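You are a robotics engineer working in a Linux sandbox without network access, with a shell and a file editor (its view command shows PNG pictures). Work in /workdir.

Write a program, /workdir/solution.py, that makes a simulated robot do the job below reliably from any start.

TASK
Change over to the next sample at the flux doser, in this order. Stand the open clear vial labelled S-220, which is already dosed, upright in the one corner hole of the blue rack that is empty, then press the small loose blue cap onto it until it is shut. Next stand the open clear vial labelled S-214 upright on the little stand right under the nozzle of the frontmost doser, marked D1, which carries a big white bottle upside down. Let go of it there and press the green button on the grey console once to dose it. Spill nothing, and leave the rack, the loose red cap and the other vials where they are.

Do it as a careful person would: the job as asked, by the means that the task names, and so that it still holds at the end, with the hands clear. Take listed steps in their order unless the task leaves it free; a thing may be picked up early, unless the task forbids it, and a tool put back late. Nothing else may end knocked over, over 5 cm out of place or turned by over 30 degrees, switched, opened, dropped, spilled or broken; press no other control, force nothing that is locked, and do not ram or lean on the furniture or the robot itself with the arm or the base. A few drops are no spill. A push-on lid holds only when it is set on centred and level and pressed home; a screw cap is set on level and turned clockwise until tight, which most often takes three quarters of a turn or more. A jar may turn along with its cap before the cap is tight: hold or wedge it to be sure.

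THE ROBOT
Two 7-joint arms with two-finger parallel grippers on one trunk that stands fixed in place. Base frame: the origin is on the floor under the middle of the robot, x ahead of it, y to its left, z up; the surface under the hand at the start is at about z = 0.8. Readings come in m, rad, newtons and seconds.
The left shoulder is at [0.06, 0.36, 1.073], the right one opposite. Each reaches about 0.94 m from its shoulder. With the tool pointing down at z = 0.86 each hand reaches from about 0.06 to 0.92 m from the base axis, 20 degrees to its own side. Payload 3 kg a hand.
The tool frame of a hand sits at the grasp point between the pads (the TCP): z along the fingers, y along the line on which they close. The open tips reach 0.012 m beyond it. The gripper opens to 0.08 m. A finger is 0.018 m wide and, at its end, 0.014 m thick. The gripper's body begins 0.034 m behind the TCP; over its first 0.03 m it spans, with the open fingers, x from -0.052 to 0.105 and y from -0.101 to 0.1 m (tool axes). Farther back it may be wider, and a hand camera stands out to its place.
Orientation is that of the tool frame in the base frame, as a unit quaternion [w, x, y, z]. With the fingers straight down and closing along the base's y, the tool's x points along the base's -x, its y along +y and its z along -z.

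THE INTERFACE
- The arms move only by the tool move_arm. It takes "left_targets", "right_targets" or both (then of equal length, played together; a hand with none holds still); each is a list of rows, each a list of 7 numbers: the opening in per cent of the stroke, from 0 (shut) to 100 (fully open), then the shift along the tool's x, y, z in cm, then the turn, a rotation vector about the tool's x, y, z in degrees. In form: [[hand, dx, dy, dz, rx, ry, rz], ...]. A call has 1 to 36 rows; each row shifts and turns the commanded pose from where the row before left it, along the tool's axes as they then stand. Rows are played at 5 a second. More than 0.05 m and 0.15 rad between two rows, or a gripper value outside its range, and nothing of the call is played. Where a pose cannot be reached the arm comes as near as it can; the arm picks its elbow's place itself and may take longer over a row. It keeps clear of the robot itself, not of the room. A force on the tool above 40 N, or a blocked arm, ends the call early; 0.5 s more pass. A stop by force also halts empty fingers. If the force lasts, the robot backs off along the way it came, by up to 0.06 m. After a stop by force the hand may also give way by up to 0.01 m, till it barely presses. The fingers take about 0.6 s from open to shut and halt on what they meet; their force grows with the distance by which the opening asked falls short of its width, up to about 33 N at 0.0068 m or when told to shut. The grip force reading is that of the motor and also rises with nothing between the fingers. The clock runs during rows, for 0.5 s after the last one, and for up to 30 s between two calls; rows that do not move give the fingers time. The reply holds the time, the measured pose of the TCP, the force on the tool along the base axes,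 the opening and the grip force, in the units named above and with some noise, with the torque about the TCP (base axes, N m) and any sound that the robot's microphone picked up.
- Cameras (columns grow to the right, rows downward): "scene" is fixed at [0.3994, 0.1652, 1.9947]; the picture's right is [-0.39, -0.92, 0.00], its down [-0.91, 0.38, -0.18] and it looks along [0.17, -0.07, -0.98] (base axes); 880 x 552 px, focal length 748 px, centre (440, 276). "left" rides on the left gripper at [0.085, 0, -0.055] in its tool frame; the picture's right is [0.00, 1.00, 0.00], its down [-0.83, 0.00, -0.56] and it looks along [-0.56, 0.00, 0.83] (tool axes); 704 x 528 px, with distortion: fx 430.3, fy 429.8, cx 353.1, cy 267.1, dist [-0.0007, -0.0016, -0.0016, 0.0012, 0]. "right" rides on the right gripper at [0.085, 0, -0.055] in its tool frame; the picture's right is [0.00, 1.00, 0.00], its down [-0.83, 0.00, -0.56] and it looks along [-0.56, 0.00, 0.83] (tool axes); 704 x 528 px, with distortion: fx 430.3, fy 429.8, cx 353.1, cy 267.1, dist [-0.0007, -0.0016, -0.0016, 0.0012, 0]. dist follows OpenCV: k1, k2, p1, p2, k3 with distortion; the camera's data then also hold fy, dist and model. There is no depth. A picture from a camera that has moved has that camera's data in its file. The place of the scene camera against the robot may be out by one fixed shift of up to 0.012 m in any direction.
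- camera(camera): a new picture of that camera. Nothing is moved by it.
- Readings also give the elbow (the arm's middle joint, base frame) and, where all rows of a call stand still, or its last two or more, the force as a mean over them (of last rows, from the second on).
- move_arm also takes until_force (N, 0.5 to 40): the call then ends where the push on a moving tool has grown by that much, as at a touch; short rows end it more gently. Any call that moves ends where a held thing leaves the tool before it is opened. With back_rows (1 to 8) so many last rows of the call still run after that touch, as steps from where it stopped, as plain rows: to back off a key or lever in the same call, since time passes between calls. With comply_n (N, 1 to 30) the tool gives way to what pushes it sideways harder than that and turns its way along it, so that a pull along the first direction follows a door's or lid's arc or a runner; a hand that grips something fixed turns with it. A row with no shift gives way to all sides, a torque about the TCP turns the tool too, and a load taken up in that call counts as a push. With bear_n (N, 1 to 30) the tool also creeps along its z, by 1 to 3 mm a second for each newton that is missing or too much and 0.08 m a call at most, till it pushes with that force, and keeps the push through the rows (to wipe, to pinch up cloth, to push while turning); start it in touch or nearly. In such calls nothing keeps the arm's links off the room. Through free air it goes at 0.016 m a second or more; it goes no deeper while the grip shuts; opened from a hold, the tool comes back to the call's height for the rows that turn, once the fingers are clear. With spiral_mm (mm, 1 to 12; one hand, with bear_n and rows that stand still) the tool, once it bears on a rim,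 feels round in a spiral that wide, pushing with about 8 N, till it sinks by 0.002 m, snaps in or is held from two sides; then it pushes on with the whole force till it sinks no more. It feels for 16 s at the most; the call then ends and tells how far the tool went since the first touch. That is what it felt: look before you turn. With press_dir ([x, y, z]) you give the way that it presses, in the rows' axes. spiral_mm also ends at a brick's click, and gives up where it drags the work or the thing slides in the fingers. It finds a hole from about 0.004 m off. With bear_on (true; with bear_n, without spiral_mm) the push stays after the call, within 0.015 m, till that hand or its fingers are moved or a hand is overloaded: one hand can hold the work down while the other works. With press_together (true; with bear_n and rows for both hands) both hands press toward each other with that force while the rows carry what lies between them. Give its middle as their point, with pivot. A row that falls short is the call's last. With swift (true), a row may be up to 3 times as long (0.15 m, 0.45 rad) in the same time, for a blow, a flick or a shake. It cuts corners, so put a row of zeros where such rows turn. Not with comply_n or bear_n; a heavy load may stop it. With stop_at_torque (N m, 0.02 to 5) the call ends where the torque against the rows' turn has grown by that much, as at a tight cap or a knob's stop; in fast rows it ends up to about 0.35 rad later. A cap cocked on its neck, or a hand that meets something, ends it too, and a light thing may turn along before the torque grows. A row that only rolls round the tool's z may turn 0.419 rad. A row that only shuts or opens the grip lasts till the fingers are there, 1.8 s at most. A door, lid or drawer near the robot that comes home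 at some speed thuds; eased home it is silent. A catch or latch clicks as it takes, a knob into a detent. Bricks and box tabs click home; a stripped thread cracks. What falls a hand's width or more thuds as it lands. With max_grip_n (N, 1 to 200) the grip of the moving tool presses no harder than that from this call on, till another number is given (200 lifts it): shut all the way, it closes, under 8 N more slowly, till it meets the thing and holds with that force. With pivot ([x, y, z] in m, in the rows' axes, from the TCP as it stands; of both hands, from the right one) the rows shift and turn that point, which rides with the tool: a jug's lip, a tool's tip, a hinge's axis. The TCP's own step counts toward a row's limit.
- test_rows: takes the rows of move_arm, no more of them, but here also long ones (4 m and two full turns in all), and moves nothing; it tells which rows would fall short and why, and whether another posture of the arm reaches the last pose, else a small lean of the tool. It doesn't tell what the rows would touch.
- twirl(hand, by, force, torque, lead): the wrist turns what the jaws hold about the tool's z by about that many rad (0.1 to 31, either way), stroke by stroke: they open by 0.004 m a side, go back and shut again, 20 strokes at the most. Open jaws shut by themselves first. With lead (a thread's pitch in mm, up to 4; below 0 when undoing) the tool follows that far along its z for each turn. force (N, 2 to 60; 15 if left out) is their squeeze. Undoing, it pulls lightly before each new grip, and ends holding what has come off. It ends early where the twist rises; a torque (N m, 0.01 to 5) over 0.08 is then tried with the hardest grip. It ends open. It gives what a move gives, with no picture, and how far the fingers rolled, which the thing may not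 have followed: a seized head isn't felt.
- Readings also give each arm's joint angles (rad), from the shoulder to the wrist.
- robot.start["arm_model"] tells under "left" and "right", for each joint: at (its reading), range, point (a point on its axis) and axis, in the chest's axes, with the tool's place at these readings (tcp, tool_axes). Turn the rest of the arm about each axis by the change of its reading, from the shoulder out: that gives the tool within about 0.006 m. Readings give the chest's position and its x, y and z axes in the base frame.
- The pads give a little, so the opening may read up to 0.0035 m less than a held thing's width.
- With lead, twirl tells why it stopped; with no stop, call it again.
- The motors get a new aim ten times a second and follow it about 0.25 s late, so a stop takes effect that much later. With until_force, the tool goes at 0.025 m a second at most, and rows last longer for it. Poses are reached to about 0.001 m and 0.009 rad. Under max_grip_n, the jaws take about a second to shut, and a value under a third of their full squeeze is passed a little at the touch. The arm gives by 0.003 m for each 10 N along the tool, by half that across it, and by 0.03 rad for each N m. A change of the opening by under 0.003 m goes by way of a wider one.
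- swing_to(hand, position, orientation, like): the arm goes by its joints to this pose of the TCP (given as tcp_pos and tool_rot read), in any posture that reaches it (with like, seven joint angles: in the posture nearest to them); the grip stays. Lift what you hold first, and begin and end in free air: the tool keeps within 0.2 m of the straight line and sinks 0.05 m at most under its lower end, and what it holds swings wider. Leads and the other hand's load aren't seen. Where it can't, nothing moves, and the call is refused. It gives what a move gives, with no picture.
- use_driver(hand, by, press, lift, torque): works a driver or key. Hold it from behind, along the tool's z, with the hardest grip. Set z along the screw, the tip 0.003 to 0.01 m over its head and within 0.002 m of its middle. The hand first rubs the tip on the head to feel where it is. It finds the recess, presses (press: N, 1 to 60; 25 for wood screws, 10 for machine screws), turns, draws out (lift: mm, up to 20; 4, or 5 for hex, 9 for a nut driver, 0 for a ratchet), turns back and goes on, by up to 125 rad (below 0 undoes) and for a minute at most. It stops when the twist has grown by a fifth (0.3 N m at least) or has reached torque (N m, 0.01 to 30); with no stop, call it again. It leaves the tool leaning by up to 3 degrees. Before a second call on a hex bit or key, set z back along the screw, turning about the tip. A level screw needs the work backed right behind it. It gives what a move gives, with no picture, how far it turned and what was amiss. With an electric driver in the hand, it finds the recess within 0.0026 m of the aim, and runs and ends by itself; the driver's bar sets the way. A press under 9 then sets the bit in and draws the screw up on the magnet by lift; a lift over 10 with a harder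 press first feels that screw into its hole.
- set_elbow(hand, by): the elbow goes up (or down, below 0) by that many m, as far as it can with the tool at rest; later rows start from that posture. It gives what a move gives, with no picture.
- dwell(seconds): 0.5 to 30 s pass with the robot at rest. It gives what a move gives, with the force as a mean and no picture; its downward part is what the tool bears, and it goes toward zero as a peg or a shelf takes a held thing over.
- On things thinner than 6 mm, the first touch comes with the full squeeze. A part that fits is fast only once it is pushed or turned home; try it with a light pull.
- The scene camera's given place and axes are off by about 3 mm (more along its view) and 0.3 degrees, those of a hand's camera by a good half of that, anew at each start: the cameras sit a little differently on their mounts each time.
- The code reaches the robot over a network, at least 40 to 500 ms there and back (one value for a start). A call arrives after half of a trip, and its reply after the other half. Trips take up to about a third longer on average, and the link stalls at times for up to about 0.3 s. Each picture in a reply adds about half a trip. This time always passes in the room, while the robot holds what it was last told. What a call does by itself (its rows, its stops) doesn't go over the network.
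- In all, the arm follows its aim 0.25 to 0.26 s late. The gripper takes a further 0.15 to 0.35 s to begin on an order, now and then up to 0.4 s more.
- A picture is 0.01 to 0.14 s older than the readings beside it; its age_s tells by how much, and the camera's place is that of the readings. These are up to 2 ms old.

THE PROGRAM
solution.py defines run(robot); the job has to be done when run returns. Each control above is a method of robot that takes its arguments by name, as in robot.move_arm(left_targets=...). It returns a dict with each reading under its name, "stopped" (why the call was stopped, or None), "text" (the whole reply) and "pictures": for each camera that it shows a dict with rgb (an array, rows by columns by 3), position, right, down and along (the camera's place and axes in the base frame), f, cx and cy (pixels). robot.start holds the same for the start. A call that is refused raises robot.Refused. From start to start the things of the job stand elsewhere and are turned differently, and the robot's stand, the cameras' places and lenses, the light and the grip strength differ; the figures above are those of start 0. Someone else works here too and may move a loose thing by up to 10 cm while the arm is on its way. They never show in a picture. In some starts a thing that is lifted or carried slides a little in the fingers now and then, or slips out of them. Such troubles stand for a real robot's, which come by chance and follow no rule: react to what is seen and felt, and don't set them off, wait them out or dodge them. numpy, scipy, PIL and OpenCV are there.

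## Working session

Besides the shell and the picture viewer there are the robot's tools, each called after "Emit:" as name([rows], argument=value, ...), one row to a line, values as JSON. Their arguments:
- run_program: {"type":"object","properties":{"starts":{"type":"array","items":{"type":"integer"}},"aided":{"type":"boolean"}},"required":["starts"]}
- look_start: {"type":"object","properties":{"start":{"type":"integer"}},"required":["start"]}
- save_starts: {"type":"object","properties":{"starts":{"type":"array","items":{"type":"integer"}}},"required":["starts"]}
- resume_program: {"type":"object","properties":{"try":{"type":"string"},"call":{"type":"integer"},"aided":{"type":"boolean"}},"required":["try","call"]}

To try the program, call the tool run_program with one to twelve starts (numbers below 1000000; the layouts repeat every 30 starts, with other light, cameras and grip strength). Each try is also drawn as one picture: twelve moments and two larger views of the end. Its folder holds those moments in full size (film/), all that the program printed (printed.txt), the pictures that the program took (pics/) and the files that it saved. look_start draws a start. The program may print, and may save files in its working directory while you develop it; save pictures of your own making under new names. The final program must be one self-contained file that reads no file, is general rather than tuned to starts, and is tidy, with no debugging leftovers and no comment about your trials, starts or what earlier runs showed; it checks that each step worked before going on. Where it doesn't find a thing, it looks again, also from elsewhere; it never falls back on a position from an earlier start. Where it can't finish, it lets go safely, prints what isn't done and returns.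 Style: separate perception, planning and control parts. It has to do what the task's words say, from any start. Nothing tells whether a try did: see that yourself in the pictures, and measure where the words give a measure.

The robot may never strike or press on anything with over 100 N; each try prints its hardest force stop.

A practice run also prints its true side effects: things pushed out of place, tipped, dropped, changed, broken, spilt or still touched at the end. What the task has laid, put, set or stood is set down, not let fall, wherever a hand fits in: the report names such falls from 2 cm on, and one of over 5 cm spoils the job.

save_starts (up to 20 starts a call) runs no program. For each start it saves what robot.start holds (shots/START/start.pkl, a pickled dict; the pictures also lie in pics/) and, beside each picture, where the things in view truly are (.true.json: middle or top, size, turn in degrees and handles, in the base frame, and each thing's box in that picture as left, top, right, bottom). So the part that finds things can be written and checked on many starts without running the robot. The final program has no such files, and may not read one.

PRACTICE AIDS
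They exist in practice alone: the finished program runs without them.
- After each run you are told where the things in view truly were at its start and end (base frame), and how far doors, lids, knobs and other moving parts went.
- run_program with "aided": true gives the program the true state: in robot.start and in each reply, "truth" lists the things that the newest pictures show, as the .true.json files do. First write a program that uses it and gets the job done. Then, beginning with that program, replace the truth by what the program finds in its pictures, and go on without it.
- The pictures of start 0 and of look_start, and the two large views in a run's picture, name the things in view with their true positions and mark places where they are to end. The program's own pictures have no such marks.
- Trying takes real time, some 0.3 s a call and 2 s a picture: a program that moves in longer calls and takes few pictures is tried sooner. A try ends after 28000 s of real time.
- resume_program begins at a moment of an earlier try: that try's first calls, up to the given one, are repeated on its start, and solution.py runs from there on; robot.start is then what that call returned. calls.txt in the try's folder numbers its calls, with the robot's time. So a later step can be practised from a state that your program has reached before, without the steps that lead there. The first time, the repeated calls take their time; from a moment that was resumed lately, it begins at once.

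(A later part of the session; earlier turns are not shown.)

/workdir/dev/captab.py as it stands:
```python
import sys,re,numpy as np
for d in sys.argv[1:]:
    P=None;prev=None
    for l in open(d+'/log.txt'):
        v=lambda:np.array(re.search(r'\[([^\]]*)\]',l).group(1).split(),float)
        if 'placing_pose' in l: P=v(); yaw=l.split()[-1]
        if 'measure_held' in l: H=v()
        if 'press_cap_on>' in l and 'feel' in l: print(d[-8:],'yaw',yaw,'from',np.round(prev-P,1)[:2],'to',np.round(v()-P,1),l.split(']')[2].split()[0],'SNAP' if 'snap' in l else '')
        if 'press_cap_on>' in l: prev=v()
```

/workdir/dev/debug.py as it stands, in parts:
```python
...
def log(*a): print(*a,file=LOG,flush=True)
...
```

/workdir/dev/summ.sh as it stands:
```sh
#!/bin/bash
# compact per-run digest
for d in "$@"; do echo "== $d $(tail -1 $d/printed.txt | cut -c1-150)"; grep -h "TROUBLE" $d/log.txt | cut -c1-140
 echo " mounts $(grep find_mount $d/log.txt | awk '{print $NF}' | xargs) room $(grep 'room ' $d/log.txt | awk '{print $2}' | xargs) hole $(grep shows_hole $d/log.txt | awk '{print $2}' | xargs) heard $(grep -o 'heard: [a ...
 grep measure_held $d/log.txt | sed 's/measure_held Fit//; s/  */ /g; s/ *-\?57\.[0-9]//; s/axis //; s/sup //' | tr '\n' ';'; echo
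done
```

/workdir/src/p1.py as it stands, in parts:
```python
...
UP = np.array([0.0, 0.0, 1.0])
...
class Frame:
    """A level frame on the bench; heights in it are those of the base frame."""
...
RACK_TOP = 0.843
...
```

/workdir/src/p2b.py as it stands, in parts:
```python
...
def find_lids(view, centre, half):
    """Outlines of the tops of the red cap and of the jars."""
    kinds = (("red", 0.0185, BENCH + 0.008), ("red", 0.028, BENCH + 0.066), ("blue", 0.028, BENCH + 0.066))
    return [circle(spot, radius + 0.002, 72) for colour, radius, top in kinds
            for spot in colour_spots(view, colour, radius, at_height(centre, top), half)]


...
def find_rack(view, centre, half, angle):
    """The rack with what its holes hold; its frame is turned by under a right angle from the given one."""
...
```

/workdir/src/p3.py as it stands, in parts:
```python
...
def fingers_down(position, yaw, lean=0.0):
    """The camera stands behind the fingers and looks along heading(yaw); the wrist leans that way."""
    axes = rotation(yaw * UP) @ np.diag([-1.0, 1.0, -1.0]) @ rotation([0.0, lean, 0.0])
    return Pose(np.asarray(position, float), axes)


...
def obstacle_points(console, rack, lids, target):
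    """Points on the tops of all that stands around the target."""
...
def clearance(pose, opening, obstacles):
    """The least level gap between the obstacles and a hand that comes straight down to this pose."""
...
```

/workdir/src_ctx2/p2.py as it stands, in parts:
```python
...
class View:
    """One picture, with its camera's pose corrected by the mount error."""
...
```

Emit:
run_program(starts=[33,34,35,36,38,39,41,43])

```text
start 33: the program ran to its end; ended at 407 s after 167 calls; force stops 0; side effects: none; picture: runs/015_start33/film.png
truly, at the start (base frame, m): dosed sample vial middle [0.441, -0.102, 0.831], turned 36.0 degrees; corner blue rack well top [0.64, -0.298, 0.804], turned -90.0 degrees; sample vial middle [0.598, -0.172, 0.835], turned -90.0 degrees; first doser stand top [0.906, 0.319, 0.995], turned -90.0 degrees; dose button middle [0.729, 0.022, 0.856], slid to -0.0 (shut 0.0, open 0.004); front mixer clamp middle [0.671, 0.434, 1.268], turned to 0.0 degrees (shut 0.0, open 155.0); front mixer cup middle [0.682, 0.433, 1.206], turned to 0.0 degrees (shut 0.0, open 360.0); vial cap middle [0.598, -0.214, 0.865], turned -90.0 degrees; vial cap middle [0.598, -0.298, 0.865], turned -90.0 degrees; dosing cap middle [0.906, 0.319, 1.286], turned -90.0 degrees; sample vial middle [0.598, -0.214, 0.835], turned -90.0 degrees; blank vial middle [0.64, -0.214, 0.835], turned -90.0 degrees; rejected sample vial middle [0.598, -0.298, 0.835], turned -90.0 degrees; blank vial middle [0.64, -0.172, 0.835], turned -90.0 degrees; small vial rack middle [0.619, -0.235, 0.821], turned -90.0 degrees; jar lid middle [0.612, -0.39, 0.859], turned -90.0 degrees
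truly, at the end (base frame, m): dosed sample vial middle [0.64, -0.299, 0.835], turned 6.0 degrees; corner blue rack well top [0.64, -0.298, 0.804], turned -90.0 degrees; sample vial middle [0.906, 0.319, 1.026], turned 40.0 degrees; first doser stand top [0.906, 0.319, 0.995], turned -90.0 degrees; dose button middle [0.729, 0.022, 0.856], slid to -0.0 (shut 0.0, open 0.004); vial cap middle [0.598, -0.298, 0.865], turned -90.0 degrees; jar lid middle [0.612, -0.39, 0.859], turned -90.0 degrees; vial cap middle [0.57, 0.1, 0.804], turned -90.0 degrees; vial cap middle [0.598, -0.214, 0.865], turned -90.0 degrees; vial cap middle [0.64, -0.299, 0.865], turned -123.0 degrees; rejected sample vial middle [0.598, -0.298, 0.835], turned -90.0 degrees; jar lid middle [0.612, -0.475, 0.859], turned -90.0 degrees; iron ore jar middle [0.612, -0.39, 0.831], turned -90.0 degrees; sample vial middle [0.598, -0.214, 0.835], turned -90.0 degrees; limestone jar middle [0.612, -0.475, 0.831], turned -90.0 degrees; small vial rack middle [0.619, -0.235, 0.821], turned -90.0 degrees
truly, parts that move: dose button slides from 0 (shut) to 4 (open) mm: -0 at the start, -0 to 2.8 on the way, -0 at the end; front mixer clamp turns from 0 (shut) to 155 (open) degrees: 0 at the start, 0 to 0 on the way, 0 at the end; front mixer cup turns from 0 (shut) to 360 (open) degrees: 0 at the start, 0 to 0 on the way, 0 at the end; rear mixer button slides from 0 (shut) to 4 (open) mm: -0 at the start, -0 to -0 on the way, -0 at the end; front mixer button slides from 0 (shut) to 4 (open) mm: -0 at the start, -0 to -0 on the way, -0 at the end; grams dial turns from 0 (shut) to 100 (open) degrees: 0 at the start, 0 to 0 on the way, 0 at the end; emergency stop button slides from 0 (shut) to 8 (open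) mm: 0 at the start, 0 to 0 on the way, 0 at the end; doser dial turns from 0 (shut) to 135 (open) degrees: 0 at the start, 0 to 0 on the way, 0 at the end
trouble: the right hand was stopped: stopped in row 9 (right hand): the held thing left the tool; the commanded pose is now the measured one
Done.

start 34: the program ran to its end; ended at 337 s after 154 calls; force stops 0; side effects: none; picture: runs/015_start34/film.png
truly, at the start (base frame, m): dosed sample vial middle [0.438, -0.197, 0.831], turned -97.0 degrees; corner blue rack well top [0.693, -0.39, 0.804], turned -90.0 degrees; sample vial middle [0.651, -0.264, 0.835], turned -90.0 degrees; first doser stand top [0.856, 0.27, 0.995], turned -90.0 degrees; dose button middle [0.679, -0.028, 0.856], slid to -0.0 (shut 0.0, open 0.004); front mixer clamp middle [0.621, 0.384, 1.268], turned to 0.0 degrees (shut 0.0, open 155.0); front mixer cup middle [0.632, 0.383, 1.206], turned to 0.0 degrees (shut 0.0, open 360.0); vial cap middle [0.651, -0.306, 0.865], turned -90.0 degrees; vial cap middle [0.651, -0.39, 0.865], turned -90.0 degrees; sample vial middle [0.651, -0.306, 0.835], turned -90.0 degrees; rejected sample vial middle [0.651, -0.39, 0.835], turned -90.0 degrees; small vial rack middle [0.672, -0.327, 0.821], turned -90.0 degrees; blank vial middle [0.693, -0.264, 0.835], turned -90.0 degrees; blank vial middle [0.693, -0.306, 0.835], turned -90.0 degrees; vial cap middle [0.52, -0.1, 0.804], turned -90.0 degrees; rear mixer button middle [0.679, -0.124, 0.856], slid to -0.0 (shut 0.0, open 0.004)
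truly, at the end (base frame, m): dosed sample vial middle [0.691, -0.39, 0.835], turned -123.0 degrees; corner blue rack well top [0.693, -0.39, 0.804], turned -90.0 degrees; sample vial middle [0.856, 0.27, 1.026], turned -68.0 degrees; first doser stand top [0.856, 0.27, 0.995], turned -90.0 degrees; dose button middle [0.679, -0.028, 0.856], slid to -0.0 (shut 0.0, open 0.004); front mixer cup middle [0.632, 0.383, 1.206], turned to 0.0 degrees (shut 0.0, open 360.0); vial cap middle [0.52, 0.05, 0.804], turned -90.0 degrees; extraction switch middle [0.679, 0.16, 0.86], turned to 60.0 degrees (shut 0.0, open 60.0); reset switch middle [0.671, 0.228, 0.86], turned to 60.0 degrees (shut 0.0, open 60.0); doser dial middle [0.679, 0.092, 0.86], turned to 0.0 degrees (shut 0.0, open 135.0); vial cap middle [0.651, -0.39, 0.865], turned -90.0 degrees; front mixer clamp middle [0.621, 0.384, 1.268], turned to 0.0 degrees (shut 0.0, open 155.0); vial cap middle [0.651, -0.306, 0.865], turned -90.0 degrees; grams dial middle [0.679, 0.028, 0.86], turned to 0.0 degrees (shut 0.0, open 100.0); rejected sample vial middle [0.651, -0.39, 0.835], turned -90.0 degrees; sample vial middle [0.651, -0.306, 0.835], turned -90.0 degrees
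truly, parts that move: dose button slides from 0 (shut) to 4 (open) mm: -0 at the start, -0 to 2.9 on the way, -0 at the end; front mixer clamp turns from 0 (shut) to 155 (open) degrees: 0 at the start, 0 to 0 on the way, 0 at the end; front mixer cup turns from 0 (shut) to 360 (open) degrees: 0 at the start, 0 to 0 on the way, 0 at the end; rear mixer button slides from 0 (shut) to 4 (open) mm: -0 at the start, -0 to -0 on the way, -0 at the end; grams dial turns from 0 (shut) to 100 (open) degrees: 0 at the start, 0 to 0 on the way, 0 at the end; front mixer button slides from 0 (shut) to 4 (open) mm: -0 at the start, -0 to -0 on the way, -0 at the end; doser dial turns from 0 (shut) to 135 (open) degrees: 0 at the start, 0 to 0 on the way, 0 at the end; emergency stop button slides from 0 (shut) to 8 (open) mm: 0 at the start, 0 to 0 on the way, 0 at the end
Done.

start 35: the program ran to its end; ended at 350 s after 137 calls; force stops 0; side effects: none; picture: runs/015_start35/film.png
truly, at the start (base frame, m): dosed sample vial middle [0.55, -0.082, 0.831], turned -102.0 degrees; corner blue rack well top [0.679, -0.248, 0.804], turned -90.0 degrees; sample vial middle [0.637, -0.122, 0.835], turned -90.0 degrees; first doser stand top [0.906, 0.369, 0.995], turned -90.0 degrees; dose button middle [0.729, 0.072, 0.856], slid to -0.0 (shut 0.0, open 0.004); front mixer cup middle [0.682, 0.483, 1.206], turned to 0.0 degrees (shut 0.0, open 360.0); front mixer clamp middle [0.671, 0.484, 1.268], turned to 0.0 degrees (shut 0.0, open 155.0); dosing cap middle [0.906, 0.369, 1.286], turned -90.0 degrees; vial cap middle [0.637, -0.164, 0.865], turned -90.0 degrees; reset switch middle [0.721, 0.328, 0.86], turned to 60.0 degrees (shut 0.0, open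 60.0); vial cap middle [0.637, -0.248, 0.865], turned -90.0 degrees; extraction switch middle [0.729, 0.26, 0.86], turned to 60.0 degrees (shut 0.0, open 60.0); doser dial middle [0.729, 0.192, 0.86], turned to 0.0 degrees (shut 0.0, open 135.0); sample vial middle [0.637, -0.164, 0.835], turned -90.0 degrees; rejected sample vial middle [0.637, -0.248, 0.835], turned -90.0 degrees; jar lid middle [0.651, -0.34, 0.859], turned -90.0 degrees
truly, at the end (base frame, m): dosed sample vial middle [0.679, -0.247, 0.835], turned -121.0 degrees; corner blue rack well top [0.679, -0.248, 0.804], turned -90.0 degrees; sample vial middle [0.907, 0.369, 1.026], turned -62.0 degrees; first doser stand top [0.906, 0.369, 0.995], turned -90.0 degrees; dose button middle [0.729, 0.072, 0.856], slid to -0.0 (shut 0.0, open 0.004); vial cap middle [0.57, 0.15, 0.804], turned -90.0 degrees; jar lid middle [0.651, -0.34, 0.859], turned -90.0 degrees; vial cap middle [0.637, -0.248, 0.865], turned -90.0 degrees; jar lid middle [0.651, -0.425, 0.859], turned -90.0 degrees; iron ore jar middle [0.651, -0.34, 0.831], turned -90.0 degrees; rejected sample vial middle [0.637, -0.248, 0.835], turned -90.0 degrees; grams dial middle [0.729, 0.128, 0.86], turned to 0.0 degrees (shut 0.0, open 100.0); vial cap middle [0.679, -0.247, 0.865], turned -116.0 degrees; doser dial middle [0.729, 0.192, 0.86], turned to 0.0 degrees (shut 0.0, open 135.0); limestone jar middle [0.651, -0.425, 0.831], turned -90.0 degrees; vial cap middle [0.637, -0.164, 0.865], turned -90.0 degrees
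truly, parts that move: dose button slides from 0 (shut) to 4 (open) mm: -0 at the start, -0 to 3.2 on the way, -0 at the end; front mixer cup turns from 0 (shut) to 360 (open) degrees: 0 at the start, 0 to 0 on the way, 0 at the end; front mixer clamp turns from 0 (shut) to 155 (open) degrees: 0 at the start, 0 to 0 on the way, 0 at the end; reset switch turns from 0 (shut) to 60 (open) degrees: 60 at the start, 60 to 60 on the way, 60 at the end; extraction switch turns from 0 (shut) to 60 (open) degrees: 60 at the start, 60 to 60 on the way, 60 at the end; doser dial turns from 0 (shut) to 135 (open) degrees: 0 at the start, 0 to 0 on the way, 0 at the end; front mixer button slides from 0 (shut) to 4 (open) mm: -0 at the start, -0 to -0 on the way, -0 at the end; grams dial turns from 0 (shut) to 100 (open) degrees: 0 at the start, 0 to 0 on the way, 0 at the end
Done.

start 36: the program ran to its end; ended at 290 s after 137 calls; force stops 0; side effects: none; picture: runs/015_start36/film.png
truly, at the start (base frame, m): dosed sample vial middle [0.401, -0.164, 0.831], turned -139.0 degrees; corner blue rack well top [0.523, -0.372, 0.804], turned -119.0 degrees; sample vial middle [0.547, -0.242, 0.835], turned -119.0 degrees; first doser stand top [0.756, 0.369, 0.995], turned -90.0 degrees; dose button middle [0.579, 0.072, 0.856], slid to -0.0 (shut 0.0, open 0.004); vial cap middle [0.527, -0.279, 0.865], turned -119.0 degrees; vial cap middle [0.486, -0.352, 0.865], turned -119.0 degrees; main switch middle [0.66, 0.26, 0.859], turned to 90.0 degrees (shut 0.0, open 90.0); extraction switch middle [0.579, 0.26, 0.86], turned to 60.0 degrees (shut 0.0, open 60.0); doser dial middle [0.579, 0.192, 0.86], turned to 0.0 degrees (shut 0.0, open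 135.0); reset switch middle [0.571, 0.328, 0.86], turned to 60.0 degrees (shut 0.0, open 60.0); sample vial middle [0.527, -0.279, 0.835], turned -119.0 degrees; rejected sample vial middle [0.486, -0.352, 0.835], turned -119.0 degrees; blank vial middle [0.563, -0.299, 0.835], turned -119.0 degrees; grams dial middle [0.579, 0.128, 0.86], turned to 0.0 degrees (shut 0.0, open 100.0); small vial rack middle [0.535, -0.307, 0.821], turned -119.0 degrees
truly, at the end (base frame, m): dosed sample vial middle [0.524, -0.372, 0.835], turned 176.0 degrees; sample vial middle [0.755, 0.369, 1.026], turned 45.0 degrees; first doser stand top [0.756, 0.369, 0.995], turned -90.0 degrees; dose button middle [0.579, 0.072, 0.856], slid to -0.0 (shut 0.0, open 0.004); vial cap middle [0.486, -0.352, 0.865], turned -119.0 degrees; vial cap middle [0.524, -0.372, 0.865], turned -138.0 degrees; vial cap middle [0.527, -0.279, 0.865], turned -119.0 degrees; grams dial middle [0.579, 0.128, 0.86], turned to 0.0 degrees (shut 0.0, open 100.0); doser dial middle [0.579, 0.192, 0.86], turned to 0.0 degrees (shut 0.0, open 135.0); rejected sample vial middle [0.486, -0.352, 0.835], turned -119.0 degrees; extraction switch middle [0.579, 0.26, 0.86], turned to 60.0 degrees (shut 0.0, open 60.0); sample vial middle [0.527, -0.279, 0.835], turned -119.0 degrees; jar lid middle [0.565, -0.455, 0.859], turned -90.0 degrees; vial cap middle [0.42, 0.15, 0.804], turned -90.0 degrees; front mixer button middle [0.579, 0.024, 0.856], slid to -0.0 (shut 0.0, open 0.004); small vial rack middle [0.535, -0.307, 0.821], turned -119.0 degrees
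truly, parts that move: dose button slides from 0 (shut) to 4 (open) mm: -0 at the start, -0 to 2.9 on the way, -0 at the end; main switch turns from 0 (shut) to 90 (open) degrees: 90 at the start, 90 to 90 on the way, 90 at the end; extraction switch turns from 0 (shut) to 60 (open) degrees: 60 at the start, 60 to 60 on the way, 60 at the end; doser dial turns from 0 (shut) to 135 (open) degrees: 0 at the start, 0 to 0 on the way, 0 at the end; reset switch turns from 0 (shut) to 60 (open) degrees: 60 at the start, 60 to 60 on the way, 60 at the end; grams dial turns from 0 (shut) to 100 (open) degrees: 0 at the start, 0 to 0 on the way, 0 at the end; front mixer button slides from 0 (shut) to 4 (open) mm: -0 at the start, -0 to -0 on the way, -0 at the end; rear mixer button slides from 0 (shut) to 4 (open) mm: -0 at the start, -0 to -0 on the way, -0 at the end
Done.

start 38: the program ran to its end; ended at 332 s after 166 calls; force stops 1, the hardest at 40 N; side effects: none; picture: runs/015_start38/film.png
truly, at the start (base frame, m): dosed sample vial middle [0.381, -0.054, 0.831], turned -136.0 degrees; corner blue rack well top [0.561, -0.248, 0.804], turned -90.0 degrees; sample vial middle [0.519, -0.122, 0.835], turned -90.0 degrees; first doser stand top [0.856, 0.37, 0.995], turned -90.0 degrees; dose button middle [0.679, 0.072, 0.856], slid to -0.0 (shut 0.0, open 0.004); vial cap middle [0.519, -0.248, 0.865], turned -90.0 degrees; jar lid middle [0.533, -0.34, 0.859], turned -90.0 degrees; vial cap middle [0.519, -0.164, 0.865], turned -90.0 degrees; reset switch middle [0.671, 0.328, 0.86], turned to 60.0 degrees (shut 0.0, open 60.0); extraction switch middle [0.679, 0.26, 0.86], turned to 60.0 degrees (shut 0.0, open 60.0); rejected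 sample vial middle [0.519, -0.248, 0.835], turned -90.0 degrees; jar lid middle [0.533, -0.425, 0.859], turned -90.0 degrees; blank vial middle [0.561, -0.164, 0.835], turned -90.0 degrees; bench scale tare button middle [0.637, -0.355, 0.819], slid to -0.0 (shut 0.0, open 0.002); iron ore jar middle [0.533, -0.34, 0.831], turned -90.0 degrees; small vial rack middle [0.54, -0.185, 0.821], turned -90.0 degrees
truly, at the end (base frame, m): dosed sample vial middle [0.56, -0.247, 0.835], turned -167.0 degrees; sample vial middle [0.857, 0.371, 1.026], turned 41.0 degrees; first doser stand top [0.856, 0.37, 0.995], turned -90.0 degrees; dose button middle [0.679, 0.072, 0.856], slid to -0.0 (shut 0.0, open 0.004); jar lid middle [0.533, -0.34, 0.859], turned -90.0 degrees; vial cap middle [0.519, -0.248, 0.865], turned -90.0 degrees; jar lid middle [0.533, -0.425, 0.859], turned -90.0 degrees; vial cap middle [0.56, -0.247, 0.865], turned -125.0 degrees; iron ore jar middle [0.533, -0.34, 0.831], turned -90.0 degrees; vial cap middle [0.52, 0.15, 0.804], turned -90.0 degrees; rejected sample vial middle [0.519, -0.248, 0.835], turned -90.0 degrees; limestone jar middle [0.533, -0.425, 0.831], turned -90.0 degrees; vial cap middle [0.519, -0.164, 0.865], turned -90.0 degrees; grams dial middle [0.679, 0.128, 0.86], turned to 0.0 degrees (shut 0.0, open 100.0); doser dial middle [0.679, 0.192, 0.86], turned to 0.0 degrees (shut 0.0, open 135.0); sample vial middle [0.519, -0.164, 0.835], turned -90.0 degrees
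truly, parts that move: dose button slides from 0 (shut) to 4 (open) mm: -0 at the start, -0 to 2.8 on the way, -0 at the end; reset switch turns from 0 (shut) to 60 (open) degrees: 60 at the start, 60 to 60 on the way, 60 at the end; extraction switch turns from 0 (shut) to 60 (open) degrees: 60 at the start, 60 to 60 on the way, 60 at the end; bench scale tare button slides from 0 (shut) to 2 (open) mm: -0 at the start, -0 to -0 on the way, -0 at the end; front mixer button slides from 0 (shut) to 4 (open) mm: -0 at the start, -0 to -0 on the way, -0 at the end; grams dial turns from 0 (shut) to 100 (open) degrees: 0 at the start, 0 to 0 on the way, 0 at the end; rear mixer button slides from 0 (shut) to 4 (open) mm: -0 at the start, -0 to -0 on the way, -0 at the end; doser dial turns from 0 (shut) to 135 (open) degrees: 0 at the start, 0 to 0 on the way, 0 at the end
Done.

start 39: the program ran to its end; ended at 319 s after 162 calls; force stops 0; side effects: none; picture: runs/015_start39/film.png
truly, at the start (base frame, m): dosed sample vial middle [0.456, -0.14, 0.831], turned 125.0 degrees; corner blue rack well top [0.608, -0.248, 0.804], turned -90.0 degrees; sample vial middle [0.566, -0.122, 0.835], turned -90.0 degrees; first doser stand top [0.906, 0.369, 0.995], turned -90.0 degrees; dose button middle [0.729, 0.072, 0.856], slid to -0.0 (shut 0.0, open 0.004); front mixer clamp middle [0.671, 0.484, 1.268], turned to 0.0 degrees (shut 0.0, open 155.0); front mixer cup middle [0.682, 0.483, 1.206], turned to 0.0 degrees (shut 0.0, open 360.0); vial cap middle [0.566, -0.164, 0.865], turned -90.0 degrees; vial cap middle [0.566, -0.248, 0.865], turned -90.0 degrees; sample vial middle [0.566, -0.164, 0.835], turned -90.0 degrees; jar lid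 middle [0.58, -0.34, 0.859], turned -90.0 degrees; rejected sample vial middle [0.566, -0.248, 0.835], turned -90.0 degrees; blank vial middle [0.608, -0.164, 0.835], turned -90.0 degrees; small vial rack middle [0.587, -0.185, 0.821], turned -90.0 degrees; blank vial middle [0.608, -0.122, 0.835], turned -90.0 degrees; dosing cap middle [0.906, 0.369, 1.286], turned -90.0 degrees
truly, at the end (base frame, m): dosed sample vial middle [0.608, -0.247, 0.835], turned 108.0 degrees; sample vial middle [0.906, 0.371, 1.026], turned 43.0 degrees; first doser stand top [0.906, 0.369, 0.995], turned -90.0 degrees; dose button middle [0.729, 0.072, 0.856], slid to -0.0 (shut 0.0, open 0.004); jar lid middle [0.58, -0.34, 0.859], turned -90.0 degrees; vial cap middle [0.566, -0.248, 0.865], turned -90.0 degrees; jar lid middle [0.58, -0.425, 0.859], turned -90.0 degrees; vial cap middle [0.57, 0.15, 0.804], turned -90.0 degrees; vial cap middle [0.608, -0.247, 0.865], turned -121.0 degrees; iron ore jar middle [0.58, -0.34, 0.831], turned -90.0 degrees; rejected sample vial middle [0.566, -0.248, 0.835], turned -90.0 degrees; limestone jar middle [0.58, -0.425, 0.831], turned -90.0 degrees; vial cap middle [0.566, -0.164, 0.865], turned -90.0 degrees; sample vial middle [0.566, -0.164, 0.835], turned -90.0 degrees; grams dial middle [0.729, 0.128, 0.86], turned to 0.0 degrees (shut 0.0, open 100.0); small vial rack middle [0.587, -0.185, 0.821], turned -90.0 degrees
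truly, parts that move: dose button slides from 0 (shut) to 4 (open) mm: -0 at the start, -0 to 3 on the way, -0 at the end; front mixer clamp turns from 0 (shut) to 155 (open) degrees: 0 at the start, 0 to 0 on the way, 0 at the end; front mixer cup turns from 0 (shut) to 360 (open) degrees: 0 at the start, 0 to 0 on the way, 0 at the end; front mixer button slides from 0 (shut) to 4 (open) mm: -0 at the start, -0 to -0 on the way, -0 at the end; grams dial turns from 0 (shut) to 100 (open) degrees: 0 at the start, 0 to 0 on the way, 0 at the end; rear mixer button slides from 0 (shut) to 4 (open) mm: -0 at the start, -0 to -0 on the way, -0 at the end; emergency stop button slides from 0 (shut) to 8 (open) mm: 0 at the start, 0 to 0 on the way, 0 at the end; doser dial turns from 0 (shut) to 135 (open) degrees: 0 at the start, 0 to 0 on the way, 0 at the end
Done.

start 41: the program ran to its end; ended at 342 s after 131 calls; force stops 0; side effects: none; picture: runs/015_start41/film.png
truly, at the start (base frame, m): dosed sample vial middle [0.469, -0.038, 0.831], turned -174.0 degrees; corner blue rack well top [0.655, -0.248, 0.804], turned -90.0 degrees; sample vial middle [0.613, -0.122, 0.835], turned -90.0 degrees; first doser stand top [0.906, 0.369, 0.995], turned -90.0 degrees; dose button middle [0.729, 0.072, 0.856], slid to -0.0 (shut 0.0, open 0.004); dosing cap middle [0.906, 0.369, 1.286], turned -90.0 degrees; flux bottle middle [0.906, 0.369, 1.431], turned -90.0 degrees; vial cap middle [0.613, -0.248, 0.865], turned -90.0 degrees; jar lid middle [0.627, -0.34, 0.859], turned -90.0 degrees; vial cap middle [0.613, -0.164, 0.865], turned -90.0 degrees; extraction switch middle [0.729, 0.26, 0.86], turned to 60.0 degrees (shut 0.0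, open 60.0); reset switch middle [0.721, 0.328, 0.86], turned to 60.0 degrees (shut 0.0, open 60.0); jar lid middle [0.627, -0.425, 0.859], turned -90.0 degrees; rejected sample vial middle [0.613, -0.248, 0.835], turned -90.0 degrees; doser dial middle [0.729, 0.192, 0.86], turned to 0.0 degrees (shut 0.0, open 135.0); iron ore jar middle [0.627, -0.34, 0.831], turned -90.0 degrees
truly, at the end (base frame, m): dosed sample vial middle [0.655, -0.249, 0.835], turned 158.0 degrees; corner blue rack well top [0.655, -0.248, 0.804], turned -90.0 degrees; sample vial middle [0.905, 0.369, 1.026], turned 35.0 degrees; first doser stand top [0.906, 0.369, 0.995], turned -90.0 degrees; dose button middle [0.729, 0.072, 0.856], slid to -0.0 (shut 0.0, open 0.004); vial cap middle [0.57, 0.15, 0.804], turned -90.0 degrees; jar lid middle [0.627, -0.34, 0.859], turned -90.0 degrees; vial cap middle [0.613, -0.248, 0.865], turned -90.0 degrees; jar lid middle [0.627, -0.425, 0.859], turned -90.0 degrees; iron ore jar middle [0.627, -0.34, 0.831], turned -90.0 degrees; rejected sample vial middle [0.613, -0.248, 0.835], turned -90.0 degrees; vial cap middle [0.655, -0.249, 0.865], turned -119.0 degrees; limestone jar middle [0.627, -0.425, 0.831], turned -90.0 degrees; vial cap middle [0.613, -0.164, 0.865], turned -90.0 degrees; grams dial middle [0.729, 0.128, 0.86], turned to 0.0 degrees (shut 0.0, open 100.0); doser dial middle [0.729, 0.192, 0.86], turned to 0.0 degrees (shut 0.0, open 135.0)
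truly, parts that move: dose button slides from 0 (shut) to 4 (open) mm: -0 at the start, -0 to 3 on the way, -0 at the end; extraction switch turns from 0 (shut) to 60 (open) degrees: 60 at the start, 60 to 60 on the way, 60 at the end; reset switch turns from 0 (shut) to 60 (open) degrees: 60 at the start, 60 to 60 on the way, 60 at the end; doser dial turns from 0 (shut) to 135 (open) degrees: 0 at the start, 0 to 0 on the way, 0 at the end; front mixer button slides from 0 (shut) to 4 (open) mm: -0 at the start, -0 to -0 on the way, -0 at the end; grams dial turns from 0 (shut) to 100 (open) degrees: 0 at the start, 0 to 0 on the way, 0 at the end; rear mixer button slides from 0 (shut) to 4 (open) mm: -0 at the start, -0 to -0 on the way, -0 at the end; emergency stop button slides from 0 (shut) to 8 (open) mm: 0 at the start, 0 to 0 on the way, 0 at the end
Done.

start 43: the program ran to its end; ended at 284 s after 133 calls; force stops 0; side effects: none; picture: runs/015_start43/film.png
truly, at the start (base frame, m): dosed sample vial middle [0.484, -0.173, 0.831], turned -107.0 degrees; corner blue rack well top [0.694, -0.196, 0.804], turned 50.0 degrees; sample vial middle [0.645, -0.32, 0.835], turned 50.0 degrees; first doser stand top [0.856, 0.319, 0.995], turned -90.0 degrees; dose button middle [0.679, 0.022, 0.856], slid to -0.0 (shut 0.0, open 0.004); front mixer clamp middle [0.621, 0.434, 1.268], turned to 0.0 degrees (shut 0.0, open 155.0); front mixer cup middle [0.632, 0.433, 1.206], turned to 0.0 degrees (shut 0.0, open 360.0); vial cap middle [0.672, -0.288, 0.865], turned 50.0 degrees; blank vial middle [0.613, -0.293, 0.835], turned 50.0 degrees; blank vial middle [0.64, -0.261, 0.835], turned 50.0 degrees; jar lid middle [0.746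, -0.39, 0.859], turned -90.0 degrees; sample vial middle [0.672, -0.288, 0.835], turned 50.0 degrees; vial cap middle [0.727, -0.223, 0.865], turned 50.0 degrees; small vial rack middle [0.67, -0.258, 0.821], turned 50.0 degrees; jar lid middle [0.746, -0.475, 0.859], turned -90.0 degrees; iron ore jar middle [0.746, -0.39, 0.831], turned -90.0 degrees
truly, at the end (base frame, m): dosed sample vial middle [0.694, -0.195, 0.835], turned -148.0 degrees; sample vial middle [0.856, 0.319, 1.026], turned 122.0 degrees; first doser stand top [0.856, 0.319, 0.995], turned -90.0 degrees; dose button middle [0.679, 0.022, 0.856], slid to -0.0 (shut 0.0, open 0.004); vial cap middle [0.52, 0.1, 0.804], turned -90.0 degrees; doser dial middle [0.679, 0.142, 0.86], turned to 0.0 degrees (shut 0.0, open 135.0); extraction switch middle [0.679, 0.21, 0.86], turned to 60.0 degrees (shut 0.0, open 60.0); grams dial middle [0.679, 0.078, 0.86], turned to 0.0 degrees (shut 0.0, open 100.0); blank vial middle [0.613, -0.293, 0.835], turned 50.0 degrees; reset switch middle [0.671, 0.278, 0.86], turned to 60.0 degrees (shut 0.0, open 60.0); vial cap middle [0.672, -0.288, 0.865], turned 50.0 degrees; front mixer cup middle [0.632, 0.433, 1.206], turned to 0.0 degrees (shut 0.0, open 360.0); blank vial middle [0.64, -0.261, 0.835], turned 50.0 degrees; front mixer clamp middle [0.621, 0.434, 1.268], turned to 0.0 degrees (shut 0.0, open 155.0); sample vial middle [0.672, -0.288, 0.835], turned 50.0 degrees; front mixer button middle [0.679, -0.026, 0.856], slid to -0.0 (shut 0.0, open 0.004)
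truly, parts that move: dose button slides from 0 (shut) to 4 (open) mm: -0 at the start, -0 to 2.8 on the way, -0 at the end; front mixer clamp turns from 0 (shut) to 155 (open) degrees: 0 at the start, 0 to 0 on the way, 0 at the end; front mixer cup turns from 0 (shut) to 360 (open) degrees: 0 at the start, 0 to 0 on the way, 0 at the end; grams dial turns from 0 (shut) to 100 (open) degrees: 0 at the start, 0 to 0 on the way, 0 at the end; front mixer button slides from 0 (shut) to 4 (open) mm: -0 at the start, -0 to -0 on the way, -0 at the end; rear mixer button slides from 0 (shut) to 4 (open) mm: -0 at the start, -0 to -0 on the way, -0 at the end; doser dial turns from 0 (shut) to 135 (open) degrees: 0 at the start, 0 to 0 on the way, 0 at the end; emergency stop button slides from 0 (shut) to 8 (open) mm: 0 at the start, 0 to 0 on the way, 0 at the end
Done.
```

```bash
cd /workdir && dev/summ.sh runs/015_* ; python3 dev/captab.py runs/015_*; grep -n "stopped" runs/015_start38/log.txt | cut -c1-330
```

```text
== runs/015_start33 Done.
TROUBLE the right hand was stopped: stopped in row 9 (right hand): the held thing left the tool; the commanded pose is now the measured one
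 mounts 226 216 room 116.9 19.4 14.4 12.1 20.3 3.7 hole True heard snap click capTouches 3
 [ 0.2 0.9 -4.1] [ 0.3 -0.1] 0.99; [-0.4 0.7 10.1] [ -0.7 0.3] 1.00; [-0.2 0.5 11.2] [ -0.2 0.1] 0.96; [-0.7 0.4 -4.9] [ 0.7 0.6] 0.98; [33.1 -1.1 -0.4] [ -0.2 -0.4] 0.96;
== runs/015_start34 Done.
 mounts 222 241 room 174.6 20.8 56.9 7.4 3.4 hole True heard snap click capTouches 4
 [-0.7 -0.9 -4.1] [ 0.5 -0.5] 0.93; [-0.5 -1.1 10.2] [ 0.5 0.] 0.97; [-0.3 -0.8 10.5] [ 0.2 0.] 1.00; [-0.3 -1.1 10.3] [ 0.4 0.1] 0.99; [ 1.6 -0.7 -3.9] [ 1.7 -0.5] 0.94; [32.3 0.2 0.3] [ -0.5 0. ] 0.92;
== runs/015_start35 Done.
 mounts 242 246 room 42.7 17.6 18.9 18.4 3.4 hole True heard snap click capTouches 2
 [ 0.1 0.1 -5. ] [ 0.3 0.2] 0.97; [-1.5 0.3 10.4] [ -0.3 -0.3] 0.99; [-0.2 0.3 -4.9] [ 0.6 1.9] 0.97; [33.9 0.2 0.7] [ 0.1 -0.8] 0.95;
== runs/015_start36 Done.
 mounts 205 242 room 96.9 12.3 33.0 12.6 3.2 hole True heard snap click capTouches 2
 [-1.2 0.7 -3.8] [ -0.1 0.3] 0.92; [0.4 0.9 9.6] [ -0.5 0.3] 0.99; [-1.6 0.8 -4.2] [ 0.3 -0.9] 0.97; [30.1 -0.6 -0.5] [ -0.4 -1.1] 0.90;
== runs/015_start38 Done.
 mounts 230 246 room 90.9 16.6 13.7 17.4 0.3 hole True heard snap click capTouches 4
 [-1. 0.1 -3.6] [ 0.3 -0.] 0.99; [-1.2 0.3 9.2] [ -0.2 -0.2] 1.00; [-1.3 -0. 9.5] [ 0. -0.3] 1.00; [-1.2 0.3 9.4] [ -0.1 -0.2] 0.99; [-0.6 0.1 -4.4] [ 0.4 0.3] 0.98; [32.3 -1. -0.8] [ 0.1 -0.2] 0.95;
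== runs/015_start39 Done.
 mounts 241 260 room 59.5 17.1 12.3 17.9 3.5 hole True heard snap click capTouches 5
 [-1.1 -0.2 -3.8] [ 0.2 0.] 0.97; [-1.4 0. 9.8] [ -0.2 0.1] 0.97; [-1.2 -0.2 9.6] [ -0.4 0.] 0.99; [-1.3 -0.3 9.9] [ -0.2 0.1] 0.97; [-1.4 -0.4 9.6] [ -0.2 0.] 0.93; [ 2.2 -0.4 -3.8] [ -1.9 -0.2] 0.93; [31.2 -0.8 0.7] [ -0. 0.2] 0.96;
== runs/015_start41 Done.
 mounts 227 237 room 108.7 17.5 13.8 18.3 3.7 hole True heard snap click capTouches 2
 [-0.2 -0.1 -4.3] [ 0.1 -0.4] 0.96; [-1.6 0.1 10.2] [ -0.4 0.2] 0.99; [-0.4 -0.8 -3.6] [ 0.4 0.2] 0.89; [31.5 -0.2 0.4] [ -0.1 -0.7] 0.93;
== runs/015_start43 Done.
 mounts 199 246 room 117.1 12.5 48.8 12.1 3.3 hole True heard snap click capTouches 2
 [-1.5 -0.8 -4.8] [ 0.4 -1.] 0.90; [-1. -0.9 9.2] [ -0.1 0.4] 0.99; [ 0.3 -0.8 -4.2] [ 0.3 -0.9] 0.89; [30.9 0.3 1.1] [ -0.6 -0.4] 0.95;
_start33 yaw 6 from [-0.8 -0.1] to [ 0.  -0.5  5. ] 2.5 
_start33 yaw 6 from [0.4 0.1] to [ 1.3 -0.2 -0.4] 2.5 SNAP
_start33 yaw 6 from [ 1.3 -0.2] to [ 1.8  0.  -0.8] 15 
_start34 yaw 23 from [-0.6 -0.3] to [ 0.1 -0.4  4.5] 2.5 
_start34 yaw 23 from [-0.2  0.2] to [-0.5  0.5  4. ] 2.5 
_start34 yaw 23 from [-0.1  0. ] to [-0.3  0.3  0.2] 2.5 SNAP
_start34 yaw 23 from [-0.3  0.3] to [ 1.1  0.5 -0.6] 15 
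_start35 yaw 10 from [0.5 0.9] to [ 0.5  0.1 -0.3] 2.5 SNAP
_start35 yaw 10 from [0.5 0.1] to [ 1.5  1.  -0.8] 15 
_start36 yaw -5 from [-0.5  0.3] to [0.4 0.2 0.5] 2.5 SNAP
_start36 yaw -5 from [0.4 0.2] to [ 1.5 -0.1  0.2] 15 
_start38 yaw 13 from [-0.4 -0.4] to [ 0.7 -0.4  3.7] 2.5 
_start38 yaw 13 from [ 0.1 -0.1] to [ 0.4 -1.1  3.8] 2.5 
_start38 yaw 13 from [0.7 0.7] to [-0.1  0.6  0.4] 2.5 SNAP
_start38 yaw 13 from [-0.1  0.6] to [ 1.1  1.1 -0.8] 15 
_start39 yaw 12 from [0.1 0.3] to [-0.1  0.   3.9] 2.5 
_start39 yaw 12 from [-0.6  0.4] to [-0.4 -0.4  4.1] 2.5 
_start39 yaw 12 from [ 0.  -0.3] to [0.7 0.4 3.6] 2.5 
_start39 yaw 12 from [ 0.2 -0.2] to [ 0.1 -0.2  0. ] 2.5 SNAP
_start39 yaw 12 from [ 0.1 -0.2] to [ 1.1  0.7 -0.5] 15 
_start41 yaw 11 from [-0.1  0.4] to [0.3 0.7 0.1] 2.5 SNAP
_start41 yaw 11 from [0.3 0.7] to [ 1.4  0.5 -0.5] 15 
_start43 yaw -16 from [0.2 0.2] to [0.6 0.2 0.4] 2.5 SNAP
_start43 yaw -16 from [0.6 0.2] to [ 1.4 -0.1 -0.1] 15 
56:77.0 attempt>rack_dosed_vial>set_down>lower>feel r 10 [ 560.6 -247.5  860.7] w 30.0 F [-0.2  0.2  1. ] 2.5 stopped in row 4 (right hand): TOUCH
84:114.0 attempt>cap_dosed_vial>pick>feel r 5 [519.2   0.3 812.5] w 52.0 F [0.3 0.8 0.4] 4 stopped in row 5 (right hand): the force on the tool passed its limit at 40 N (the readings are from after the stop); the commanded pose is now the measured one
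104:136.7 attempt>cap_dosed_vial>press_cap_on>feel r 25 [ 560.2 -248.1  877.9] w 35.8 F [-1.   0.2  0.4] 2.5 stopped in row 9 (right hand): TOUCH
116:148.2 attempt>cap_dosed_vial>press_cap_on>feel r 26 [ 559.8 -248.8  878.3] w 35.8 F [-0.4  0.7 -0.5] 2.5 stopped in row 8 (right hand): TOUCH
130:162.8 attempt>cap_dosed_vial>press_cap_on>feel r 26 [ 559.5 -247.2  874.8] w 35.8 F [-0.1  0.2  0.4] 2.5 stopped in row 13 (right hand): TOUCH heard: snap
131:166.1 attempt>cap_dosed_vial>press_cap_on>feel r 16 [ 560.7 -246.7  873.6] w 35.8 F [0.3 0.  0.7] 15 stopped in row 13 (right hand): TOUCH
204:291.0 load_doser>stand_under_nozzle>set_down>lower>feel l 11 [ 857.4  372.4 1024.4] w 29.0 F [ 0.3 -0.9  1.2] 2.5 stopped in row 5 (left hand): TOUCH
219:319.7 attempt>dose>push>feel r 12 [679.3  71.5 869.9] w 0.2 F [ 0.3 -1.3  2.6] 10 stopped in row 11 (right hand): TOUCH heard: click
```

```bash
cd /workdir && grep -h "cap_dosed_vial>pick>\(feel\|grip\)" runs/01[45]_*/log.txt | awk '{print $2,$7,$8,$9,$10,$11,$12,$13,$14}' | cut -c24- | paste - - ; sed -n 76,90p runs/015_start38/log.txt | cut -c1-170; sed -n 160,185p runs/015_start38/log.txt | cut -c1-170
```

```text
pick>feel 813.7] w 52.6 F [-1.1 0.4 -0.5] 4	pick>grip 813.8] w 35.6 F [ 0. -0.2 0.9]
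pick>feel 814. ] w 53.0 F [0.2 0.5 0.7]	pick>grip 814. ] w 35.6 F [ 0.1 -0.4
pick>feel -100.8 814. ] w 52.0 F [-0.2 0.2	pick>grip -100.8 813.8] w 35.5 F [0.3 0.2 0.
pick>feel 813.5] w 52.3 F [ 0.5 -0.2 -0.2]	pick>grip 813.6] w 35.6 F [ 0.9 -0.2 -0.8]
pick>feel 813.8] w 52.0 F [-0.4 0.4 -0.7] 4	pick>grip 813.9] w 35.7 F [ 1.3 -0.9 0.
pick>feel 813.6] w 52.0 F [ 0.1 0.3 -0.1]	pick>grip 813.9] w 35.3 F [ 0. -0.5 0.8]
pick>feel 814.4] w 52.7 F [-0.6 -0.2 1. ]	pick>grip 814.5] w 35.6 F [-0.1 0. 0.3] 
pick>feel 813.4] w 52.9 F [ 0.3 -0.1 -0.6]	pick>grip 813.5] w 35.4 F [ 0.8 1.2 -0.5]
pick>feel 813.9] w 52.5 F [-0.6 -0.3 -0.5] 4	pick>grip 813.7] w 35.5 F [-0.3 0.3 0.9] 
pick>feel -101. 813.9] w 51.9 F [-0.2 0.5 0.6]	pick>grip -100.3 813.7] w 36.1 F [ 0.2 -0.8
pick>feel 813.6] w 52.4 F [0.4 0. 0.5] 4	pick>grip 813.4] w 35.8 F [ 0.2 -0.5 -0.9]
pick>feel 814.5] w 52.1 F [-0.4 -0.6 -0.4] 4	pick>grip 813.7] w 35.7 F [0. 0.4 0.1] 
pick>feel 812.5] w 52.0 F [0.3 0.8 0.4] 4	pick>grip 812.8] w 35.8 F [-0.4 -0.8 -0.1] 
pick>feel 813.6] w 51.9 F [0.4 0.3 0.2] 4	pick>grip 813.1] w 35.7 F [-0.3 0.2 0.6] 
pick>feel 814.7] w 52.1 F [-0.1 0. 0.7] 4	pick>grip 813.9] w 35.6 F [-0.2 0.3 0.4] 
pick>feel 813. ] w 52.3 F [-0.4 -0.7 -0.4]	pick>grip 813.2] w 35.8 F [ 0.1 -0.1 -0.3]
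103.7 attempt>cap_dosed_vial>pick>set_opening r 2 [518.9   1.4 864.4] w 52.0 F [ 0.3 -0.5  0.4]  
105.8 attempt>cap_dosed_vial>pick>trim>move r 7 [520.8  -1.1 834.9] w 52.0 F [-0.1 -0.8 -1. ]  
106.8 attempt>cap_dosed_vial>pick>trim>move r 2 [520.8  -1.1 835.1] w 52.0 F [-0.1  0.3 -0.2]  
107.9 attempt>cap_dosed_vial>pick>trim>move r 2 [520.    0.6 835.1] w 52.0 F [-0.8  0.   0.6]  
108.9 attempt>cap_dosed_vial>pick>trim>move r 2 [521.    0.1 835.1] w 52.0 F [-0.9 -0.4  0.2]  
110.0 attempt>cap_dosed_vial>pick>trim>move r 2 [520.5  -0.4 835. ] w 52.0 F [ 0.2  0.3 -0.3]  
111.0 attempt>cap_dosed_vial>pick>trim>move r 2 [520.3  -0.3 834.9] w 52.0 F [-0.5 -0.2 -0.5]  
112.1 attempt>cap_dosed_vial>pick>trim>move r 2 [519.9   0.6 836.8] w 52.0 F [-1.1 -0.3  0.5]  
114.0 attempt>cap_dosed_vial>pick>feel r 5 [519.2   0.3 812.5] w 52.0 F [0.3 0.8 0.4] 4 stopped in row 5 (right hand): the force on the tool passed its limit at 40 N (the
115.1 attempt>cap_dosed_vial>pick>trim>move r 2 [520.1   0.9 812.6] w 52.0 F [ 0.4 -0.7  0.8]  
116.1 attempt>cap_dosed_vial>pick>trim>move r 2 [520.   -0.5 812.8] w 52.0 F [0.9 0.  0.1]  
118.0 attempt>cap_dosed_vial>pick>grip r 3 [520.   -0.5 812.8] w 35.8 F [-0.4 -0.8 -0.1]  
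121.2 attempt>cap_dosed_vial>pick>move r 13 [519.2   0.3 960.3] w 35.8 F [-0.2  0.2 -0.3]  
   roomy_pose Pose [ 561.9 -247.1  874.5] yaw 13
     room 17.4
  pic 25 right
   find_rack Rack [ 540.8 -184.2  843. ] -90.0 ocecooec
  pic 26 right
   roomy_pose Pose [ 518.9 -121.8  861. ] yaw -51
     room 0.3
230.5 attempt>load_doser>pick>travel>move r 22 [ 518.3 -121.5  911. ] w 79.9 F [0.1 0.1 0.1]  
  pic 27 right
   find_rims [ 519.6 -121.9  865. ]
232.9 attempt>load_doser>pick>set_opening r 2 [ 518.2 -121.5  911. ] w 40.7 F [-0.1 -0.3  0.6]  
234.9 attempt>load_doser>pick>trim>move r 7 [ 519.5 -120.9  883.3] w 40.7 F [-0.6  0.7 -0.1]  
236.0 attempt>load_doser>pick>trim>move r 2 [ 519.5 -121.   883.5] w 40.7 F [-0.6  0.4 -0.3]  
237.0 attempt>load_doser>pick>trim>move r 2 [ 519.2 -121.9  883.3] w 40.7 F [ 0.5 -0.7  0. ]  
238.7 attempt>load_doser>pick>feel r 5 [ 519.4 -122.2  860.1] w 40.7 F [0.  0.8 0.4] 4 
240.5 attempt>load_doser>pick>grip r 3 [ 519.4 -122.1  860.3] w 30.8 F [-0.1 -0.5  0.2]  
243.2 attempt>load_doser>pick>move r 10 [ 521.4 -122.   961.9] w 30.8 F [-1.1 -0.3  0.7]  
245.6 attempt>load_doser>hand_over>move l 9 [ 479.3   30.5 1044. ] w 79.6 F [-2.3  1.   1.3]  
247.3 attempt>load_doser>hand_over>set_opening l 2 [ 479.4   30.5 1044.2] w 50.9 F [-3.3  0.2  1.5]  
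251.6 attempt>load_doser>hand_over>travel>move r 18 [ 580.2 -169.5 1070.9] w 30.7 F [ 1.   0.6 -0.2]  
254.2 attempt>load_doser>hand_over>move r 10 [ 578.7  -42.2 1072.2] w 30.7 F [ 0.5  0.5 -0.2]  
  pic 28 right
   fit_freely Fit [ 579.1  -41.8 1076.7] axis [-0.6 -0.2 57.3] sup 0.98
   measure_held Fit [-0.6  0.1 -4.4] axis [  0.4   0.3 -57.3] sup 0.98
   placing_pose Pose [ 579.5   29.6 1071.6] yaw 33
257.2 attempt>load_doser>hand_over>trim>move r 10 [ 580.7   32.  1071.1] w 30.7 F [-0.3  0.4  0.1]  
258.3 attempt>load_doser>hand_over>trim>move r 2 [ 580.4   29.1 1071.3] w 30.7 F [-0.7 -0.2  0.2]  
259.3 attempt>load_doser>hand_over>trim>move r 2 [ 579.3   29.5 1072.2] w 30.7 F [-0.8 -0.1  0.1]  
```

```bash
cd /workdir && cat > dev/t6.py <<'EOF'
import pickle,sys,re
src=''.join(open('src/%s.py'%n).read() for n in('p1','p2','p2b','p3','p4','p5')); exec(src)
np.set_printoptions(precision=4,suppress=True)
d='runs/015_start38'
V=pickle.load(open(d+'/views.pkl','rb'))
L=open(d+'/log.txt').read()
m=np.array(re.search(r'find_mount \[([^\]]*)\]',L).group(1).split(),float)/1000
v=View(V[25]['pic'],m)
rack=find_rack(v,np.array([.54,-.185,RACK_TOP]),0.015,np.radians(-90)); print(rack)
lids=[]
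for i,x in enumerate(V):
    if x['side']=='right' and x['pic']['along'][2]<-0.98:
        l=find_lids(View(x['pic'],m),np.array(x['pic']['position']),0.25); print(i,[q.mean(0) for q in l]); lids+=l
con=Frame(np.array([.679,.072,.858]),0.0)
t=np.array([.5189,-.1218,.865])
for ls in([],lids):
  ob=obstacle_points(con,rack,ls,t)
  print([(y,round(1000*clearance(fingers_down(t-0.004*UP,np.radians(y)),.041,ob),1)) for y in range(-70,-20,5)])
EOF
python3 dev/t6.py
```

```text
Rack(frame=Frame(origin=array([ 0.541 , -0.1843,  0.843 ]), angle=np.float64(-1.5707963267948966)), contents=['open', 'capped', 'empty', 'capped', 'open', 'open', 'empty', 'capped'])
4 [array([ 0.5358, -0.338 ,  0.866 ]), array([ 0.5359, -0.4214,  0.866 ])]
5 [array([ 0.534 , -0.3356,  0.866 ])]
6 [array([ 0.5299, -0.1198,  0.866 ])]
7 []
11 [array([ 0.5339, -0.3355,  0.866 ])]
12 [array([ 0.5312, -0.1198,  0.866 ])]
13 [array([0.5186, 0.148 , 0.808 ]), array([ 0.5384, -0.103 ,  0.866 ])]
25 [array([ 0.5338, -0.3353,  0.866 ])]
26 [array([ 0.5338, -0.3352,  0.866 ])]
[(-70, np.float64(-6.3)), (-65, np.float64(-4.9)), (-60, np.float64(-3.2)), (-55, np.float64(-1.0)), (-50, np.float64(2.0)), (-45, np.float64(3.1)), (-40, np.float64(0.5)), (-35, np.float64(-2.3)), (-30, np.float64(-4.7)), (-25, np.float64(-6.5))]
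[(-70, np.float64(-6.3)), (-65, np.float64(-4.9)), (-60, np.float64(-3.2)), (-55, np.float64(-1.0)), (-50, np.float64(0.3)), (-45, np.float64(-0.4)), (-40, np.float64(-1.2)), (-35, np.float64(-2.3)), (-30, np.float64(-4.7)), (-25, np.float64(-6.5))]
```

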